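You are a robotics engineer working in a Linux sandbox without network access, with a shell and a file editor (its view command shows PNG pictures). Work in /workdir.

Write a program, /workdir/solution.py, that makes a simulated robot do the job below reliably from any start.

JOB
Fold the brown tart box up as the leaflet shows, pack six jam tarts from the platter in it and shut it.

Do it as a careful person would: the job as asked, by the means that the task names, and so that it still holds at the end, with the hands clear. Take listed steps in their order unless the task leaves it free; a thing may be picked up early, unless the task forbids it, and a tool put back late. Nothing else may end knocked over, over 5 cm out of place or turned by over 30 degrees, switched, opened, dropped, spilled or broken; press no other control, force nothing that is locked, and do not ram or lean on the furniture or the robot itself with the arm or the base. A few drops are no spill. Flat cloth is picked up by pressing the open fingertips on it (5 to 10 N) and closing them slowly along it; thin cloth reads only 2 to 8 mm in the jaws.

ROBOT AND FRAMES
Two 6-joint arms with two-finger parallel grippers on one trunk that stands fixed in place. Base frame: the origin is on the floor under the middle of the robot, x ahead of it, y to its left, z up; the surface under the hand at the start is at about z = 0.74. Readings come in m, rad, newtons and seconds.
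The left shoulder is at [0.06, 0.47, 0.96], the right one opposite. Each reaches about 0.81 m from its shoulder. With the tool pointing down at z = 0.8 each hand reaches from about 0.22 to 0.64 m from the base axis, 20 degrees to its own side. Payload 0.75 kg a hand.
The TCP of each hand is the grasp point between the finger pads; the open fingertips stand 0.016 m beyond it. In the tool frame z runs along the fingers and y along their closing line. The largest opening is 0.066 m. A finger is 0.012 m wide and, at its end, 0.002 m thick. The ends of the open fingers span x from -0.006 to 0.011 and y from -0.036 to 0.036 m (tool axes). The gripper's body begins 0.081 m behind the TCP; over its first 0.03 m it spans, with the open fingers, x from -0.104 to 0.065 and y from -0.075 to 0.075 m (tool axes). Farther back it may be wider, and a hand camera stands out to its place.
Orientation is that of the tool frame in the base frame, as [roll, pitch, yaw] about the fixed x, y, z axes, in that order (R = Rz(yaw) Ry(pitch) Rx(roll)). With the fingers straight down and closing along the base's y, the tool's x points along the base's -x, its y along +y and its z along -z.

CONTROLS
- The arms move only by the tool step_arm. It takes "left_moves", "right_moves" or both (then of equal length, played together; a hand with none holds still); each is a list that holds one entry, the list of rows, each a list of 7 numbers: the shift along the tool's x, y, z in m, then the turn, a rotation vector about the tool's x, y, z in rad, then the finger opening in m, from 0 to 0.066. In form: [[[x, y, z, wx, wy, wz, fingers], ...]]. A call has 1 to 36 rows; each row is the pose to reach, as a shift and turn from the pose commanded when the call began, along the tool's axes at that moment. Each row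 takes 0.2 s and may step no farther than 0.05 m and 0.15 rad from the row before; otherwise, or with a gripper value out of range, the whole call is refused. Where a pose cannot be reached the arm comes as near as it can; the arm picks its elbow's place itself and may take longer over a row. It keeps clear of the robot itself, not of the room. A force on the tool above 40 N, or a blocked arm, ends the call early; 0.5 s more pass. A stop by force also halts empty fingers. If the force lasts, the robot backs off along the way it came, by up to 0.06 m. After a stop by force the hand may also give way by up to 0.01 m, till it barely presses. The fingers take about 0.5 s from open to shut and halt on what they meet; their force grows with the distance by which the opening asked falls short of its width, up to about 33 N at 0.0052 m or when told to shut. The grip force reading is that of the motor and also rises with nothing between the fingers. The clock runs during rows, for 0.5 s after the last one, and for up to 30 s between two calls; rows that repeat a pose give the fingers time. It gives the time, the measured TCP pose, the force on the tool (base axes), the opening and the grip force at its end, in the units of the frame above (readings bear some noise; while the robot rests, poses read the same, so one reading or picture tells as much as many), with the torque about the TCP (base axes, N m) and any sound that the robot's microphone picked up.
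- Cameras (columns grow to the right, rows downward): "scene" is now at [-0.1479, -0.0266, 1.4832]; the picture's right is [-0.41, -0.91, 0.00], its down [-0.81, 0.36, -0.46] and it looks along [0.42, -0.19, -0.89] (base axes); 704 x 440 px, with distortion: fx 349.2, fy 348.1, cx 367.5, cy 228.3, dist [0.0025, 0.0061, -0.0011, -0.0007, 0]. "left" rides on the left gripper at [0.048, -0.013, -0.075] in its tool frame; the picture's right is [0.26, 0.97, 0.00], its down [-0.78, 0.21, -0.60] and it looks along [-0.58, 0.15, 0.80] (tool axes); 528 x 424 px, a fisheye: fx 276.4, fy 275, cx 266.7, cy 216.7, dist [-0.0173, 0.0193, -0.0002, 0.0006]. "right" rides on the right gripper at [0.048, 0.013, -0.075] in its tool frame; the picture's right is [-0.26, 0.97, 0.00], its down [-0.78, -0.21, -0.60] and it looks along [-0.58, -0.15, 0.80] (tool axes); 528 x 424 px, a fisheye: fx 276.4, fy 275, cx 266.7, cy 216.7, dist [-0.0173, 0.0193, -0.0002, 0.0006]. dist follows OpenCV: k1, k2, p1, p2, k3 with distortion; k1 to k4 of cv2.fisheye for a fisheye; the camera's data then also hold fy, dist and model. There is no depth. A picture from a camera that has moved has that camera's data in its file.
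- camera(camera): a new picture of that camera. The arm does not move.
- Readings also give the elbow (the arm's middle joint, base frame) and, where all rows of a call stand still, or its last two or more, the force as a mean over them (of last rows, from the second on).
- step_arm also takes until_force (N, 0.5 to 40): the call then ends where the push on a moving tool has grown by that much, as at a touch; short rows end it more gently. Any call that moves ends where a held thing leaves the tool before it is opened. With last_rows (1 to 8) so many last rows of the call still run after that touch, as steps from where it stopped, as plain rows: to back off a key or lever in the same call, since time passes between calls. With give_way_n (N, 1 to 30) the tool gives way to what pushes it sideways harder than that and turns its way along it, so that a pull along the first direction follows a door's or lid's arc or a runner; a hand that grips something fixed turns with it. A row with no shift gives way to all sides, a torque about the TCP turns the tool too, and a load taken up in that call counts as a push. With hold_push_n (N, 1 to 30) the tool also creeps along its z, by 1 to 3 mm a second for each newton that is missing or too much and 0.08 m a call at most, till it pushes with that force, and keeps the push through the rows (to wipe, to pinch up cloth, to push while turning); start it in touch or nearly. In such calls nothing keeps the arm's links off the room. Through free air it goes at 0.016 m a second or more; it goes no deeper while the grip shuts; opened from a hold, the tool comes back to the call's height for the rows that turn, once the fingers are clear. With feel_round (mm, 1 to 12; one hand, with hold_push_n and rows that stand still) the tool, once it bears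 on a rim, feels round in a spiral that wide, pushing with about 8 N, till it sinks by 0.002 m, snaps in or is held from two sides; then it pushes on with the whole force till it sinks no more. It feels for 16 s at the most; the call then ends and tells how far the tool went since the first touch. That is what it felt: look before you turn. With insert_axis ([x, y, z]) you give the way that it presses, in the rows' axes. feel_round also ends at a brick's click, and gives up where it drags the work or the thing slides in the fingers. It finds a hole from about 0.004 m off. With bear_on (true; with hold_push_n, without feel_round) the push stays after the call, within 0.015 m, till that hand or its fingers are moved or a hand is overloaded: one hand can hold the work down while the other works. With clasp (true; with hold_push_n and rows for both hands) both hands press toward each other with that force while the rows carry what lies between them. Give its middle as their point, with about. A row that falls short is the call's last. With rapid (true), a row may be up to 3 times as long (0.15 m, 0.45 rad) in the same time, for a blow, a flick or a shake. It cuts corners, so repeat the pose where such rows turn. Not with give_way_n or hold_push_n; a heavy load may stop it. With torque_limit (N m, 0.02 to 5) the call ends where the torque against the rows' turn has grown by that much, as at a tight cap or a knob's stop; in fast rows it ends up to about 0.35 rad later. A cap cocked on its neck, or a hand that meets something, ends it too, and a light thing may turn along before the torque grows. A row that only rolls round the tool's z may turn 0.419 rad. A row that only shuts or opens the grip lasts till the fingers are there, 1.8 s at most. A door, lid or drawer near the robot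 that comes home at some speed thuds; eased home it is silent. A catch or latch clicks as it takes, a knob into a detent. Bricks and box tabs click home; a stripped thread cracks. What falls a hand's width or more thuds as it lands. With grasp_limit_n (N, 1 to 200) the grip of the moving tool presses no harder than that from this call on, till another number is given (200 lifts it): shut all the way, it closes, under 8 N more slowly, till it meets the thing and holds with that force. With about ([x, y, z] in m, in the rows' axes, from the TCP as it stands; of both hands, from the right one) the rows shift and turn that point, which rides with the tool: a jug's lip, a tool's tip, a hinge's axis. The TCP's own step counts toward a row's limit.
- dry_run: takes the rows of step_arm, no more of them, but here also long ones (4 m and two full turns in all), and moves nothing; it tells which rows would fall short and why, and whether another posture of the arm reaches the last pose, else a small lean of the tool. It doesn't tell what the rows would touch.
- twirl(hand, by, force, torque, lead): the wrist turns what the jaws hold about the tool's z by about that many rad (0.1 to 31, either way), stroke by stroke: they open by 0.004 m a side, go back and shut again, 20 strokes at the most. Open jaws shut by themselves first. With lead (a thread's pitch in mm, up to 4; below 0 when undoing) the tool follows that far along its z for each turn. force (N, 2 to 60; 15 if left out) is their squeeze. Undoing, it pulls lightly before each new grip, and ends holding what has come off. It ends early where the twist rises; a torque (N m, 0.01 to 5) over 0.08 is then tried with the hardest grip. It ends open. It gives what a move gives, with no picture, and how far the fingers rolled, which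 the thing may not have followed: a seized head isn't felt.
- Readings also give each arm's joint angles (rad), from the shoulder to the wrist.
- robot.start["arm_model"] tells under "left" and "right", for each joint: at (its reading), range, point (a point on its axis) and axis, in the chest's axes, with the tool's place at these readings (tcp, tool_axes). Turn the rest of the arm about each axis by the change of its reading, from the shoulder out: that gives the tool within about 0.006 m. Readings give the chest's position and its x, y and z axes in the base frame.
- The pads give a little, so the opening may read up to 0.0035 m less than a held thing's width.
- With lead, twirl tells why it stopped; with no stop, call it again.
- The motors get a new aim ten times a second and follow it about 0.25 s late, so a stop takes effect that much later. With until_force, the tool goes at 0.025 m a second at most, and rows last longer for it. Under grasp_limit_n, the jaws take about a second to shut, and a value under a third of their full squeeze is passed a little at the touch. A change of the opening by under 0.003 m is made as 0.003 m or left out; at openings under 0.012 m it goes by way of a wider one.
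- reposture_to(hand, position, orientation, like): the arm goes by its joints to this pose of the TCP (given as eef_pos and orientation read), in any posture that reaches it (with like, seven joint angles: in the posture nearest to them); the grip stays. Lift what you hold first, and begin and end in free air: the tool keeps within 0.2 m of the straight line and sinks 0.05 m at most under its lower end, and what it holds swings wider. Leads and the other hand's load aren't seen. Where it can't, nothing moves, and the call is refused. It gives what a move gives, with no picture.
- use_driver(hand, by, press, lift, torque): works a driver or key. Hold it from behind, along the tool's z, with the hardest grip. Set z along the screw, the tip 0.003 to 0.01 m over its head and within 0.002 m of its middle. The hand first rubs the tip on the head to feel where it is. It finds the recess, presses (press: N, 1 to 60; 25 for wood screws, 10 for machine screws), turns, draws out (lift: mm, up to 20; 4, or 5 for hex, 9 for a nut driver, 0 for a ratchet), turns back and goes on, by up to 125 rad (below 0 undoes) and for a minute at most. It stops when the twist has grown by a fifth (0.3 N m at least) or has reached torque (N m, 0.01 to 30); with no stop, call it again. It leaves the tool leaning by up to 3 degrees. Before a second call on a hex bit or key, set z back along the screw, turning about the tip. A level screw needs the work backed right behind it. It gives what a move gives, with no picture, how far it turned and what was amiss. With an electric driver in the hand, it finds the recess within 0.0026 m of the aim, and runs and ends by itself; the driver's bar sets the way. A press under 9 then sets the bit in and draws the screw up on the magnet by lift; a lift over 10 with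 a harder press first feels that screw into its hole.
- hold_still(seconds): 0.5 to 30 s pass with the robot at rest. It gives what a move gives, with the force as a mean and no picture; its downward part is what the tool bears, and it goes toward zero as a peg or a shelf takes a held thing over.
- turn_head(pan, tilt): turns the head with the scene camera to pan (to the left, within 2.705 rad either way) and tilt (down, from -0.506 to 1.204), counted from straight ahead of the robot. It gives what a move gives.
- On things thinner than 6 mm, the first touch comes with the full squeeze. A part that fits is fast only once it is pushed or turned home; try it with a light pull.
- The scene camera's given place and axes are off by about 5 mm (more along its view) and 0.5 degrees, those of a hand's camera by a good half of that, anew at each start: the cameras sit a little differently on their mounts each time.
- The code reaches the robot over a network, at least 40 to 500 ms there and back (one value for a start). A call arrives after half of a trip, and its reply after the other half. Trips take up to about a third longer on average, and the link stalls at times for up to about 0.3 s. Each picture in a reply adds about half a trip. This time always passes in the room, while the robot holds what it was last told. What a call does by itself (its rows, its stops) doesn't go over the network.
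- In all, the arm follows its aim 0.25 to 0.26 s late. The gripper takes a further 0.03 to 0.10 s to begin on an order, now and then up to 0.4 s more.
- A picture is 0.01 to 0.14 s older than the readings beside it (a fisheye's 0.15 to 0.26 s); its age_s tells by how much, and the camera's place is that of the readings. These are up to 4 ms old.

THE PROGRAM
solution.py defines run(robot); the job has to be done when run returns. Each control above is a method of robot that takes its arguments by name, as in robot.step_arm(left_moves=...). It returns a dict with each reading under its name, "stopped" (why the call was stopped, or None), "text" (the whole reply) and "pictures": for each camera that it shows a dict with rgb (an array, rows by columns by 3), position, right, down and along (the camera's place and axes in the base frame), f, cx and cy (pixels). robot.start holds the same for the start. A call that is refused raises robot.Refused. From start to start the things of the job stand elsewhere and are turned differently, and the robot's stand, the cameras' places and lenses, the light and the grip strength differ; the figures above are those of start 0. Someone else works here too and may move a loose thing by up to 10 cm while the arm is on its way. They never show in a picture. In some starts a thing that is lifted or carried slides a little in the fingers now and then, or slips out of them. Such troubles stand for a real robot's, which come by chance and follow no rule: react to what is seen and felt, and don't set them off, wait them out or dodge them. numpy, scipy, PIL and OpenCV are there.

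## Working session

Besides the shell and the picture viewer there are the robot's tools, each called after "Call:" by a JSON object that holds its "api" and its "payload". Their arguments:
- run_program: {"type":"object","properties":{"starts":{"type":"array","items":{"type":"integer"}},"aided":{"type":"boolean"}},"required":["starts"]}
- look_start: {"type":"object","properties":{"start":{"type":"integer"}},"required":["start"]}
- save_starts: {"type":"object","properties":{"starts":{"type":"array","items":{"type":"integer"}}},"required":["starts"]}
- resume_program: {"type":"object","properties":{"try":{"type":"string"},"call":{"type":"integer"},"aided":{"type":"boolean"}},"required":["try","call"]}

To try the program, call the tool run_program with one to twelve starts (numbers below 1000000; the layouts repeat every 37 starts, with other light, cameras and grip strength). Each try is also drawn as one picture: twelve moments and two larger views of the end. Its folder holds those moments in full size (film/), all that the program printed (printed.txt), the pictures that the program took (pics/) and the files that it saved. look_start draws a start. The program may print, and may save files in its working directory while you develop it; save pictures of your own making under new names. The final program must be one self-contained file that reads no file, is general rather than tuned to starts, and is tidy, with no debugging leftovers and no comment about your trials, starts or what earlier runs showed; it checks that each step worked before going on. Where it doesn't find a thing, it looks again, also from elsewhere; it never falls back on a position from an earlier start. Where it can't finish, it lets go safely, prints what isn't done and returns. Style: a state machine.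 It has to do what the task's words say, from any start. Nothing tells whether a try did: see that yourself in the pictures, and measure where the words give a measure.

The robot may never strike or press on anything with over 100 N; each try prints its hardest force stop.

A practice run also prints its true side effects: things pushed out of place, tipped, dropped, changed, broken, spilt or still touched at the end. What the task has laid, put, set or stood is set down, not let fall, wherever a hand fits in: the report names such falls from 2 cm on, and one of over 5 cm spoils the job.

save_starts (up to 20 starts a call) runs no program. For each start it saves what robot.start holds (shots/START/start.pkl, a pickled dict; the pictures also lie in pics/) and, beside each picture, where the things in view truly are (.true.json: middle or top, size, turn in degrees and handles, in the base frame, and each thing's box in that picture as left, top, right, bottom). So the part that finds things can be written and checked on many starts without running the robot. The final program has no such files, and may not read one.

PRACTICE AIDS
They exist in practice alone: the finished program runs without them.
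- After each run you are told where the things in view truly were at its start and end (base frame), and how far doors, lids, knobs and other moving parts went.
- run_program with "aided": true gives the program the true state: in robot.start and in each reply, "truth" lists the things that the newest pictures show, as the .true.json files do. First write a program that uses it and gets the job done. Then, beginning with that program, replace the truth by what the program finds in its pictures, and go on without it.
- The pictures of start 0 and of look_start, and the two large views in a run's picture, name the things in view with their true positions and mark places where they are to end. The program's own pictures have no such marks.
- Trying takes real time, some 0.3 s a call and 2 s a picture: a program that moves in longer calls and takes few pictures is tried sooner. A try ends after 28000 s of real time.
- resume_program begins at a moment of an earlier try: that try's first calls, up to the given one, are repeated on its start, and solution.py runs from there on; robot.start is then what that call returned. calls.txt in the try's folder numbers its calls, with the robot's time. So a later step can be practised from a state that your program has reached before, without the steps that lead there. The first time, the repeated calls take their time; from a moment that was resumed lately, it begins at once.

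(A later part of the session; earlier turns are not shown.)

View /tmp/m.png

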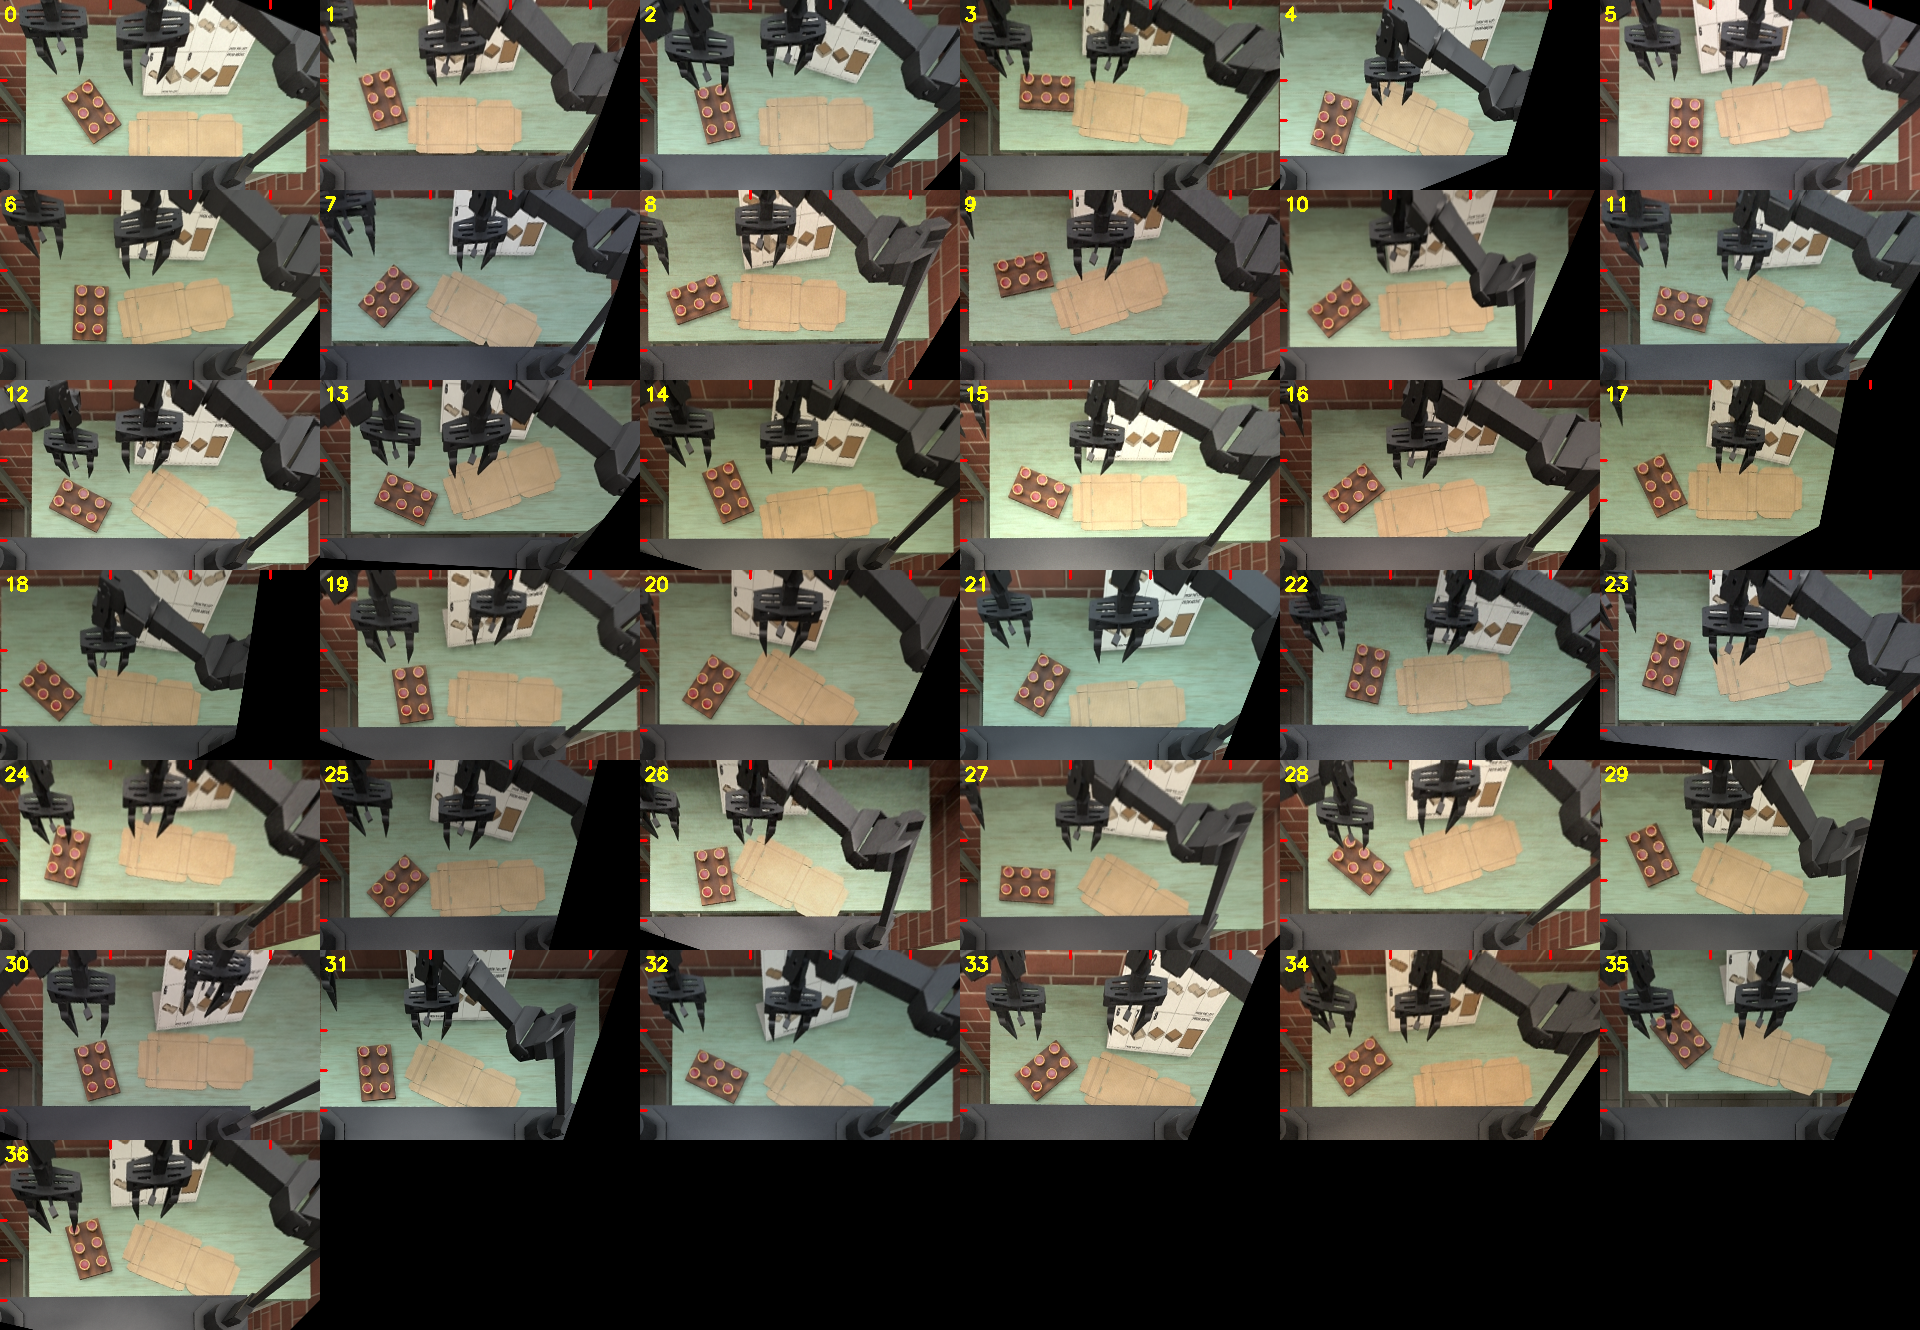

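```bash
cd /workdir; wc -l dev/*.py; cat dev/p1_geometry.py dev/p2_box.py
```

```text
   32 dev/ba.py
   83 dev/ba2.py
   29 dev/base.py
   25 dev/cam.py
   29 dev/dbg.py
  127 dev/ex.py
   55 dev/fit0.py
   26 dev/kin.py
   13 dev/lib.py
   12 dev/mont.py
  123 dev/p1_geometry.py
  115 dev/p2_box.py
  317 dev/p3_vision.py
  208 dev/p4_motion.py
 1194 total
import itertools

import cv2
import numpy as np
from scipy.ndimage import map_coordinates
from scipy.spatial.transform import Rotation

# ---------------------------------------------------------------- geometry

MM = 0.001
DEG = np.pi / 180
EX, EY, EZ = np.eye(3)
TABLE_Z = 0.74


def unit(v):
    v = np.asarray(v, float)
    return v / (np.linalg.norm(v, axis=-1, keepdims=True) + 1e-12)


def cross(a, b):
    a, b = np.asarray(a), np.asarray(b)
    return a[..., [1, 2, 0]] * b[..., [2, 0, 1]] - a[..., [2, 0, 1]] * b[..., [1, 2, 0]]


def rot(vector):
    return cv2.Rodrigues(np.asarray(vector, float))[0]


def rotvec(matrix):
    return Rotation.from_matrix(matrix).as_rotvec()


def rot_y(a):
    c, s = np.cos(a), np.sin(a)
    return np.array([[c, 0, s], [0, 1.0, 0], [-s, 0, c]])


def rot_z(a):
    c, s = np.cos(a), np.sin(a)
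    return np.array([[c, -s, 0], [s, c, 0], [0, 0, 1.0]])


def wrap(angle, period=2 * np.pi):
    return (angle + period / 2) % period - period / 2


def tool_axes(along, closing):
    """Tool orientation with the fingers along one vector, closing along another."""
    z = unit(along)
    y = unit(closing - z * (z @ closing))
    return np.column_stack([cross(y, z), y, z])


DOWN = tool_axes(-EZ, EY)

# ---------------------------------------------------------------- arm kinematics

HANDS = ("left", "right")
SIDE = {"left": 1.0, "right": -1.0}
OTHER = {"left": "right", "right": "left"}
JOINT_MIN = np.array([-3.05, -1.81, 0.30, -3.05, -1.83, -3.05])
JOINT_MAX = np.array([3.05, 1.22, 3.10, 3.05, 2.19, 3.05])
UPPER_ARM = np.array([0.0595, 0.0, 0.3])
FOREARM = 0.3
WRIST_TO_TCP = 0.1998


def shoulder(hand):
    return np.array([0.06, 0.47 * SIDE[hand], 0.96])


def chain(hand, q):
    """TCP position and axes, then a point on each joint's axis and that axis."""
    k, top = -SIDE[hand], shoulder(hand)
    r0 = rot_z(k * q[0])
    r2 = r0 @ rot_y(q[1] + q[2])
    elbow = top + r0 @ rot_y(q[1]) @ UPPER_ARM
    wrist = elbow + r2[:, 2] * FOREARM
    r3 = r2 @ rot_z(k * q[3])
    r5 = r3 @ rot_y(q[4]) @ rot_z(k * q[5])
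    points = np.array([top, top, elbow, wrist, wrist, wrist])
    axes = np.array([k * EZ, r0[:, 1], r0[:, 1], k * r2[:, 2], r3[:, 1], k * r5[:, 2]])
    return wrist + r5[:, 2] * WRIST_TO_TCP, r5, points, axes


def forward(hand, q):
    return chain(hand, q)[:2]


def inverse(hand, position, axes, like=None):
    """Joint angles for a pose, with the wrist posture nearest to `like`."""
    k = -SIDE[hand]
    w = position - axes[:, 2] * WRIST_TO_TCP - shoulder(hand)
    a, crank = np.linalg.norm(UPPER_ARM), np.arctan2(UPPER_ARM[0], UPPER_ARM[2])
    bend = np.arccos(np.clip((w @ w - a * a - FOREARM ** 2) / (2 * a * FOREARM), -1, 1))
    yaw = np.arctan2(w[1], w[0])
    q1 = (np.arctan2(np.hypot(w[0], w[1]), w[2]) - crank
          - np.arctan2(FOREARM * np.sin(bend), a + FOREARM * np.cos(bend)))
    q2 = bend + crank
    m = (rot_z(yaw) @ rot_y(q1 + q2)).T @ axes
    options = [np.array([k * yaw, q1, q2, k * np.arctan2(s * m[1, 2], s * m[0, 2]),
                         s * np.arccos(np.clip(m[2, 2], -1, 1)),
                         k * np.arctan2(s * m[2, 1], -s * m[2, 0])]) for s in (1, -1)]
    if like is None:
        return min(options, key=lambda q: abs(q[3]))
    return min((like + wrap(q - like) for q in options), key=lambda q: abs(q - like).sum())


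def joint_margin(q):
    return min((q - JOINT_MIN).min(), (JOINT_MAX - q).min())


def gravity_torque(hand, q):
    """Rough torque of the links' weight about each joint."""
    _, axes, points, joint_axes = chain(hand, q)
    masses = ((0.8, (points[1] + points[2]) / 2, 2), (0.9, 0.4 * points[2] + 0.6 * points[3], 3),
              (0.9, points[3] + 0.09 * axes[:, 2], 6))
    torque = np.zeros(6)
    for mass, centre, joints in masses:
        torque[:joints] += (cross(centre - points, -9.8 * mass * EZ) * joint_axes).sum(1)[:joints]
    return torque

# ---------------------------------------------------------------- the box
# Box frame: origin in the middle of the floor panel, halfway through the card;
# y points to the front wall, z up.  "Far" is the +x side, "near" the -x side.

HALF_CARD = 1.5 * MM
SIDE_X, EAR_Y, FRONT_Y, TOP_Y, INNER_Y = 96.5, 98.2, 101.7, 144.7, 151.5
BACK_Y, LID_Y, FLAP_Y, WING_X = -101.6, -145.0, -338.5, 91.8


class Panel:
    """A stiff piece of the blank.  The outline is in mm, as it lies flat."""

    def __init__(self, parent, pivot, axis, outline, creases):
        self.parent = parent
        self.pivot = np.array([*pivot, 0.0]) * MM
        self.axis = np.array([*axis, 0.0])
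        self.outline = np.array(outline, float) * MM
        self.creases = creases          # sides of the outline that are not cut edges


def make_panels():
    def both(half):
        return half + [(-x, y) for x, y in reversed(half)]

    panels = {
        "floor": Panel(None, (0, 0), (1, 0), both([(SIDE_X, FRONT_Y), (SIDE_X, BACK_Y)]), (0, 1, 2, 3)),
        "front": Panel("floor", (0, FRONT_Y), (1, 0), both([(98.5, TOP_Y), (98.5, FRONT_Y)]), (1, 3)),
        "top": Panel("front", (0, TOP_Y), (1, 0), both([(94, INNER_Y), (94, TOP_Y)]), (1, 3)),
        "inner": Panel("top", (0, INNER_Y), (1, 0), both(
            [(37, 192.8), (39, 195.8), (67, 195.8), (69, 192.8), (91.3, 192.8), (94, INNER_Y)]), (5,)),
        "back": Panel("floor", (0, BACK_Y), (-1, 0), both([(SIDE_X, BACK_Y), (SIDE_X, LID_Y)]), (1, 3)),
        "lid": Panel("back", (0, LID_Y), (-1, 0), both([(WING_X, LID_Y), (WING_X, FLAP_Y)]), (0, 1, 2, 3)),
        "flap": Panel("lid", (0, FLAP_Y), (-1, 0), both([(87.6, FLAP_Y), (75.6, -373.8)]), (3,)),
    }
    for name, s in (("far", 1), ("near", -1)):
        def half(parent, pivot, axis, outline, creases):
            return Panel(parent, (s * pivot[0], pivot[1]), axis, [(s * x, y) for x, y in outline], creases)

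        side = name + " side"
        panels[side] = half("floor", (SIDE_X, 0), (0, -s), [
            (SIDE_X, EAR_Y), (140, EAR_Y), (140, -EAR_Y), (SIDE_X, -EAR_Y)], (0, 2, 3))
        panels[name + " front ear"] = half(side, (119, EAR_Y), (1, 0), [
            (100, EAR_Y), (100, 154.3), (128, 154.3), (138.1, 134.3), (138.1, EAR_Y)], (4,))
        panels[name + " back ear"] = half(side, (119, -EAR_Y), (-1, 0), [
            (100, -EAR_Y), (100, -149.6), (128, -149.6), (138.1, -129.4), (138.1, -EAR_Y)], (4,))
        panels[name + " wing"] = half("lid", (WING_X, -240), (0, -s), [
            (WING_X, -151), (102.4, -154.5), (111.9, -162.9), (127.3, -189), (127.3, -318.7),
            (WING_X, -333)], (5,))
    return panels


PANELS = make_panels()
NAMES = list(PANELS)
FOLDS = NAMES[1:]
SLOTS = [np.array([(s * 35, 92.8), (s * 71.5, 92.8), (s * 71.5, 97.2), (s * 35, 97.2)]) * MM for s in (1, -1)]


def panel_poses(origin, axes, angles):
    """For each panel the (R, t) that takes its flat coordinates to the base frame."""
    poses = {"floor": (axes, origin)}
    for name in FOLDS:
        panel = PANELS[name]
        r, t = poses[panel.parent]
        turn = rot(panel.axis * angles.get(name, 0.0))
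        poses[name] = (r @ turn, t + r @ (panel.pivot - turn @ panel.pivot))
    return poses


def inside(outline, points, margin=0.0):
    """Which 2-D points lie within the convex hull of an outline, by at least a margin."""
    hull = cv2.convexHull(outline.astype(np.float32))[:, 0].astype(float)
    along = unit(np.roll(hull, -1, 0) - hull)
    inward = along[:, ::-1] * [-1, 1]
    return (points @ inward.T - (hull * inward).sum(1) > margin).all(1)


def sample_cut_edges():
    """Points along all cut edges: panel, edge number, flat position and outward normal."""
    rings = [(name, p.outline, p.creases, 1) for name, p in PANELS.items()]
    rings += [("floor", slot, (), -1) for slot in SLOTS]
    rows, edge = [], 0
    for name, outline, creases, sense in rings:
        following = np.roll(outline, -1, 0)
        sense *= np.sign((outline[:, 0] * following[:, 1] - outline[:, 1] * following[:, 0]).sum())
        for i, (a, b) in enumerate(zip(outline, following)):
            length = np.linalg.norm(b - a)
            if i in creases or length < 4.2 * MM:
                continue
            normal = sense * unit(b - a)[::-1] * [1, -1]
            count = max(1, int(length / (4 * MM)))
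            rows += [(NAMES.index(name), edge, *(a + (b - a) * (k + 0.5) / count), 0, *normal, 0)
                     for k in range(count)]
            edge += 1
    rows = np.array(rows)
    return rows[:, 0].astype(int), rows[:, 1].astype(int), rows[:, 2:5], rows[:, 5:8]


EDGE_PANEL, EDGE_NUMBER, EDGE_POINT, EDGE_NORMAL = sample_cut_edges()


def first_hit(poses, eye, directions):
    """For rays from the eye: the distance to the nearest panel's face, and that panel."""
    best, which = np.full(len(directions), np.inf), np.full(len(directions), -1)
    for i, name in enumerate(NAMES):
        r, t = poses[name]
        start, d = (eye - t) @ r, directions @ r
        with np.errstate(divide="ignore", invalid="ignore"):
            reach = (np.sign(start[2]) * HALF_CARD - start[2]) / d[:, 2]
            spot = start[:2] + d[:, :2] * reach[:, None]
            hit = (reach > 0) & (reach < best) & inside(PANELS[name].outline, spot)
            if name == "floor":
                hit &= ~inside(SLOTS[0], spot) & ~inside(SLOTS[1], spot)
        best[hit], which[hit] = reach[hit], i
    return best, which
```

```bash
cd /workdir; cat dev/p3_vision.py
```

```text
# ---------------------------------------------------------------- pictures

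class Picture:
    """One picture with its lens, and the maps that edges are looked for in."""

    def __init__(self, camera, data, joints=None, tool=None):
        self.camera, self.joints = camera, joints
        self.rgb = np.asarray(data["rgb"])
        self.focal = np.array([data["f"], data["fy"]])
        self.centre = np.array([data["cx"], data["cy"]])
        self.dist = np.asarray(data["dist"], float)
        self.fisheye = data["model"] == "fisheye"
        self.eye = np.asarray(data["position"], float)
        u, _, vt = np.linalg.svd(np.column_stack([data["right"], data["down"], data["along"]]))
        self.axes = u @ vt
        if tool is None:
            self.mount = (self.eye, self.axes)
        else:
            self.mount = (tool[1].T @ (self.eye - tool[0]), tool[1].T @ self.axes)
        smooth = cv2.GaussianBlur(self.rgb.astype(np.float32), (0, 0), 0.7) + 6
        self.light = np.log(smooth[..., :2].mean(2))
        self.warmth = np.log(smooth[..., 0] / smooth[..., 1])
        dark = (smooth.max(2) < 0.42 * np.percentile(smooth.max(2), 85)).astype(np.uint8)
        dark = cv2.morphologyEx(dark, cv2.MORPH_OPEN, np.ones((5, 5), np.uint8))
        self.clear = 1.0 - cv2.dilate(dark, np.ones((5, 5), np.uint8))

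    def project(self, points):
        c = (np.asarray(points, float) - self.eye) @ self.axes
        d = self.dist
        if self.fisheye:
            r = np.hypot(c[..., 0], c[..., 1]) + 1e-12
            angle = np.minimum(np.arctan2(r, c[..., 2]), 1.6)
            a2 = angle ** 2
            xy = c[..., :2] * (angle * (1 + a2 * (d[0] + a2 * (d[1] + a2 * (d[2] + a2 * d[3])))) / r)[..., None]
        else:
            x, y = np.moveaxis(c[..., :2] / np.maximum(c[..., 2:], 1e-3), -1, 0)
            r2 = x * x + y * y
            k = 1 + r2 * (d[0] + r2 * (d[1] + r2 * d[4]))
            xy = np.stack([x * k + 2 * d[2] * x * y + d[3] * (r2 + 2 * x * x),
                           y * k + d[2] * (r2 + 2 * y * y) + 2 * d[3] * x * y], -1)
        return xy * self.focal + self.centre

    def rays(self, pixels):
        matrix = np.array([[self.focal[0], 0, self.centre[0]], [0, self.focal[1], self.centre[1]], [0, 0, 1]])
        undistort = cv2.fisheye.undistortPoints if self.fisheye else cv2.undistortPoints
        flat = undistort(np.asarray(pixels, float).reshape(-1, 1, 2), matrix, self.dist).reshape(-1, 2)
        return unit(np.c_[flat, np.ones(len(flat))] @ self.axes.T)

    def plan_view(self, layer, xs, ys, z):
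        """A map of the picture as seen from straight above; rows follow xs, columns ys."""
        grid = np.stack([*np.meshgrid(xs, ys, indexing="ij"), np.full((len(xs), len(ys)), z)], -1)
        pixels = self.project(grid).astype(np.float32)
        return cv2.remap(layer, pixels[..., 0], pixels[..., 1], cv2.INTER_LINEAR)


def read_map(layer, pixels):
    return map_coordinates(layer, [pixels[..., 1], pixels[..., 0]], order=1, cval=0.0)


def find_flat_blank(picture):
    """Place and turn of the flat blank, by matching its outline; and how well it matches."""
    step = 4 * MM
    xs, ys = np.arange(-0.1, 1.1, step), np.arange(-1.1, 0.8, step)
    seen = picture.plan_view(picture.clear.astype(np.float32), xs, ys, TABLE_Z) > 0.99
    warmth = picture.plan_view(picture.warmth, xs, ys, TABLE_Z)
    light = picture.plan_view(picture.light, xs, ys, TABLE_Z)
    bench = seen & ((xs > 0.25) & (xs < 0.65))[:, None] & (abs(ys + 0.15) < 0.55)
    table_warmth = np.percentile(warmth[bench], 25)
    table = seen & (warmth < table_warmth + 0.12)
    card = seen & (abs(warmth - table_warmth - 0.32) < 0.17) & (light > np.median(light[table & bench]) - 0.25)
    evidence = (card.astype(np.float32) - table)
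    best, size = (-np.inf, None, None), 104
    for yaw in np.arange(-180, 180, 3) * DEG:
        shape = np.zeros((2 * size + 1, 2 * size + 1), np.uint8)
        for panel in PANELS.values():
            corners = (panel.outline @ rot_z(yaw)[:2, :2].T / step + size)[:, ::-1]
            cv2.fillPoly(shape, [np.round(corners * 8).astype(np.int32)], 1, shift=3)
        pattern = 2.0 * shape - cv2.dilate(shape, np.ones((11, 11), np.uint8))
        score = cv2.filter2D(evidence, -1, (pattern / abs(pattern).sum()).astype(np.float32),
                             borderType=cv2.BORDER_CONSTANT)
        i, j = np.unravel_index(score.argmax(), score.shape)
        if score[i, j] > best[0]:
            best = (float(score[i, j]), np.array([xs[i], ys[j]]), yaw)
    return best


# ---------------------------------------------------------------- the estimate

SCENE = slice(0, 6)
OFFSETS = {"left": slice(6, 12), "right": slice(20, 26)}
FLEX = {"left": slice(12, 14), "right": slice(26, 28)}
MOUNT = {"left": slice(14, 20), "right": slice(28, 34)}
BOX = slice(34, 40)
ANGLE = {name: 40 + i for i, name in enumerate(FOLDS)}
STATES = 40 + len(FOLDS)
# The outline of a finger's end as the hand's camera sees it: tool x and z, in the plane of its pad.
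FINGER_BESIDE_CAMERA = np.array([(19.2, -11.5), (9.3, 16.2), (-1.0, 16.3), (-2.4, 2.8)]) * MM
FINGER_ACROSS = np.array([(14.6, -1.3), (9.3, 16.2), (-1.0, 16.3), (-3.7, 4.1)]) * MM


class Estimate:
    """A Kalman filter over the cameras' and joints' errors, the box's pose and its folds."""

    def __init__(self):
        self.x = np.zeros(STATES)
        spread = np.full(STATES, 1e-4)
        spread[SCENE] = [6 * MM] * 3 + [0.6 * DEG] * 3
        for hand in HANDS:
            spread[OFFSETS[hand]] = np.array([1.5, 1, 1, 4, 2, 2]) * DEG
            spread[FLEX[hand]] = 0.05 * DEG
            self.x[FLEX[hand]] = np.array([0.01, -0.12]) * DEG
            spread[MOUNT[hand]] = [2.5 * MM] * 3 + [0.3 * DEG] * 3
        self.cov = np.diag(spread ** 2)
        self.x[BOX][2] = TABLE_Z + HALF_CARD

    # -- the arms and cameras

    def joint_error(self, hand, q):
        error = self.x[OFFSETS[hand]].copy()
        error[1:3] += self.x[FLEX[hand]] * gravity_torque(hand, q)[1:3]
        return error

    def true_joints(self, hand, reading):
        return reading + self.joint_error(hand, reading)

    def reading_for(self, hand, q):
        return q - self.joint_error(hand, q - self.x[OFFSETS[hand]])

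    def place_camera(self, picture, jitter=np.zeros(6)):
        """Sets the picture's true pose; returns how its shift and turn follow the states."""
        follow = np.zeros((6, STATES))
        eye, axes = picture.mount
        if picture.camera == "scene":
            eye, axes = eye + self.x[SCENE][:3], rot(self.x[SCENE][3:]) @ axes
            follow[:, SCENE] = np.eye(6)
        else:
            hand = picture.camera
            tcp, tool, points, joint_axes = chain(hand, self.true_joints(hand, picture.joints))
            mount = self.x[MOUNT[hand]]
            eye, axes = tcp + tool @ (eye + mount[:3]), tool @ rot(mount[3:]) @ axes
            jacobian = np.r_[cross(joint_axes, eye - points).T, joint_axes.T]
            follow[:, OFFSETS[hand]] = jacobian
            follow[:, FLEX[hand]] = (jacobian * gravity_torque(hand, picture.joints))[:, 1:3]
            follow[:, MOUNT[hand]] = np.kron(np.eye(2), tool)
        picture.eye, picture.axes = eye + jitter[:3], rot(jitter[3:]) @ axes
        return follow

    def fit_fingers(self, picture, width):
        """Learns how a hand's camera sits from where it sees the fingertips."""
        hand, mount = picture.camera, MOUNT[picture.camera]
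        found = 0
        for side, outline in ((-SIDE[hand], FINGER_BESIDE_CAMERA), (SIDE[hand], FINGER_ACROSS)):
            corners = np.insert(outline, 1, side * width / 2, axis=1)

            def seen(error):
                picture.eye, picture.axes = picture.mount[0] + error[:3], rot(error[3:]) @ picture.mount[1]
                return picture.project(corners)

            pixels = seen(self.x[mount])
            along = np.linspace(0.1, 0.9, 9)[:, None]
            points = np.concatenate([a + (b - a) * along for a, b in zip(pixels, pixels[1:])])
            normals = np.repeat(unit(np.diff(pixels, axis=0))[:, ::-1] * [1, -1], len(along), axis=0)
            normals *= np.sign(((points - (pixels[0] + pixels[3]) / 2) * normals).sum(1))[:, None]
            shift, score = np.zeros(2), 0
            for reach, step, layer, most in ((28, 1, picture.light, 0.7), (1.5, 0.15, np.exp(picture.light), 255)):
                grid = shift + np.array(list(itertools.product(np.arange(-reach, reach + step / 2, step), repeat=2)))
                spots = points + grid[:, None]
                scores = np.clip(read_map(layer, spots + step ** 0.2 * 1.4 * normals)
                                 - read_map(layer, spots - step ** 0.2 * 1.4 * normals), 0, most).mean(1)
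                shift, score = grid[scores.argmax()], score or scores.max()
            if score < 0.55:
                continue
            jacobian = np.zeros((2, STATES))
            jacobian[:, mount] = np.column_stack([(seen(self.x[mount] + 1e-5 * e) - pixels)[1:3].mean(0) / 1e-5
                                                  for e in np.eye(6)])
            gain = self.cov @ jacobian.T @ np.linalg.inv(jacobian @ self.cov @ jacobian.T + 0.7 ** 2 * np.eye(2))
            self.x += gain @ shift
            self.cov -= gain @ jacobian @ self.cov
            found += 1
        self.place_camera(picture)
        return found

    # -- the box

    @property
    def origin(self):
        return self.x[BOX][:3].copy()

    @property
    def yaw(self):
        return self.x[BOX][5]

    @property
    def axes(self):
        return rot([*self.x[BOX][3:5], 0]) @ rot_z(self.yaw)

    def angle(self, fold):
        return self.x[ANGLE[fold]]

    def poses(self, **angles):
        return panel_poses(self.origin, self.axes, {name: self.angle(name) for name in FOLDS})

    def forget(self, index, value, spread):
        self.x[index] = value
        self.cov[index, :] = self.cov[:, index] = 0
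        self.cov[index, index] = spread ** 2

    def put_box(self, xy, yaw, spread, turn_spread):
        for k, value, s in ((0, xy[0], spread), (1, xy[1], spread), (5, yaw, turn_spread)):
            self.forget(BOX.start + k, value, s)

    def loosen_box(self, shift, turn):
        for k, s in ((0, shift), (1, shift), (5, turn)):
            self.cov[BOX.start + k, BOX.start + k] += s * s

    # -- fitting the model to a picture

    def visible_edges(self, picture):
        """The model's cut-edge points that the picture should show."""
        poses = self.poses()
        turn = np.array([poses[name][0] for name in NAMES])[EDGE_PANEL]
        shift = np.array([poses[name][1] for name in NAMES])[EDGE_PANEL]
        points = np.einsum("nij,nj->ni", turn, EDGE_POINT) + shift
        outward = np.einsum("nij,nj->ni", turn, EDGE_NORMAL)
        face = turn[:, :, 2] * np.sign(((picture.eye - points) * turn[:, :, 2]).sum(1))[:, None]
        points = points + face * HALF_CARD
        distance = np.linalg.norm(points - picture.eye, axis=1)
        pixels = picture.project(points)
        normal = unit(picture.project(points + cross(outward, face) * MM) - pixels)[:, ::-1] * [1, -1]
        scale = ((picture.project(points + outward * MM) - pixels) * normal).sum(1)
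        normal *= np.sign(scale)[:, None]
        rim = ((picture.project(points - 2 * face * HALF_CARD) - pixels) * normal).sum(1)
        seen = (read_map(picture.clear, pixels) > 0.99) & (abs(scale) > 0.15 * picture.focal[0] * MM / distance)
        seen &= first_hit(poses, picture.eye, unit(points - picture.eye))[0] > distance - 2 * MM
        index = np.flatnonzero(seen)
        beyond = picture.rays(pixels[index] + normal[index] * (np.maximum(rim[index], 0) + 3)[:, None]) \
            if len(index) else np.zeros((0, 3))
        behind = first_hit(poses, picture.eye, beyond)[1]
        return dict(index=index, points=points[index], pixels=pixels[index], normal=normal[index],
                    rim=rim[index], behind=behind, distance=distance[index])

    def edge_jacobian(self, picture, edges, follow):
        """How far each edge point moves along its normal, in pixels, per state and per jitter."""
        points, poses = edges["points"], self.poses()
        base = picture.project(points)
        slope = np.stack([((picture.project(points + 1e-5 * e) - base) * edges["normal"]).sum(1) / 1e-5
                          for e in np.eye(3)], 1)
        by_camera = -np.c_[slope, cross(points - picture.eye, slope)]
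        jacobian = by_camera @ follow
        jacobian[:, BOX] = np.c_[slope, cross(points - self.origin, slope)]
        for i, name in enumerate(NAMES):
            rows = EDGE_PANEL[edges["index"]] == i
            while name != "floor":
                (r, t), panel = poses[name], PANELS[name]
                jacobian[rows, ANGLE[name]] = cross(points[rows] - t - r @ panel.pivot, slope[rows]) @ r @ panel.axis
                name = panel.parent
        return np.c_[jacobian, by_camera]

    @staticmethod
    def edge_strength(picture, edges, offsets):
        """How much the picture looks like each edge point, at offsets along its normal."""
        normal = edges["normal"][:, None]
        pixels = edges["pixels"][:, None] + normal * offsets[..., None]

        def drop(layer, before, after):
            return read_map(layer, pixels - before * normal) - read_map(layer, pixels + after * normal)

        rim = np.clip(edges["rim"], 0, 12)[:, None, None]
        cooler = drop(picture.warmth, 1.2, 1.2 + rim)
        darker = drop(picture.light, 1.0, 1.0)
        over_table = np.where(edges["rim"][:, None] > 1.2, np.minimum(cooler, 0.8 * darker), cooler) / 0.2
        over_card = np.where(edges["rim"][:, None] > 0.8, darker, abs(darker)) / 0.3
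        strength = np.where(edges["behind"][:, None] < 0, over_table, over_card)
        clear = np.minimum(read_map(picture.clear, pixels - 2 * normal), read_map(picture.clear, pixels + 2 * normal))
        return np.maximum(strength, 0) * (clear > 0.99)

    def fit(self, picture, least=0.5, rounds=8):
        """Updates the estimate from a picture that shows at least that share of the model's edges."""
        jitter_spread = np.array([0.5 * MM] * 3 + [0.15 * DEG] * 3) * (0.3 if picture.camera == "scene" else 1)
        prior_x = np.r_[self.x, np.zeros(6)]
        prior = np.zeros((STATES + 6, STATES + 6))
        prior[:STATES, :STATES], prior[STATES:, STATES:] = self.cov, np.diag(jitter_spread ** 2)
        prior_information = np.linalg.inv(prior)
        x, cov, share = prior_x.copy(), prior, 0.0
        for k in range(rounds):
            follow = self.place_camera(picture, x[STATES:])
            edges = self.visible_edges(picture)
            if len(edges["index"]) < 12:
                break
            jacobian = self.edge_jacobian(picture, edges, follow)
            expected = np.sqrt(((jacobian @ prior) * jacobian).sum(1))
            window = np.clip(np.minimum(2.5 * expected, 60) * 0.55 ** k, 2.5, None)
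            offsets = np.linspace(-1, 1, int(np.clip(4 * window.max(), 21, 161)))[None] * window[:, None]
            strength = self.edge_strength(picture, edges, offsets)
            best = (np.minimum(strength, 0.8) + 0.2 * strength - 0.3 * (offsets / window[:, None]) ** 2).argmax(1)
            rows = np.arange(len(best))
            found = (strength[rows, best] > 0.3) & (best > 0) & (best < offsets.shape[1] - 1)
            miss = offsets[rows, best]
            numbers = EDGE_NUMBER[edges["index"]]
            noise = np.hypot(0.3, 0.3 * MM * picture.focal[0] / edges["distance"])
            weight = found / noise ** 2 / np.maximum(1, np.bincount(numbers, found)[numbers] / 4)
            step = np.zeros(len(x))
            for _ in range(4):
                robust = weight / (1 + ((miss - jacobian @ step) / (0.35 * window)) ** 2) ** 2
                information = prior_information + jacobian.T @ (jacobian * robust[:, None])
                step = np.linalg.solve(information, jacobian.T @ (robust * miss) + prior_information @ (prior_x - x))
            x, cov = x + step, np.linalg.inv(information)
            self.x = x[:STATES].copy()
            picture.matched = found & (abs(miss - jacobian @ step) < 1.5)
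            picture.edges, share = edges, picture.matched.mean()
        if share < least:
            x, cov = prior_x, prior
        self.x = x[:STATES].copy()
        self.cov = (cov[:STATES, :STATES] + cov[:STATES, :STATES].T) / 2
        self.place_camera(picture, x[STATES:])
        return share
```

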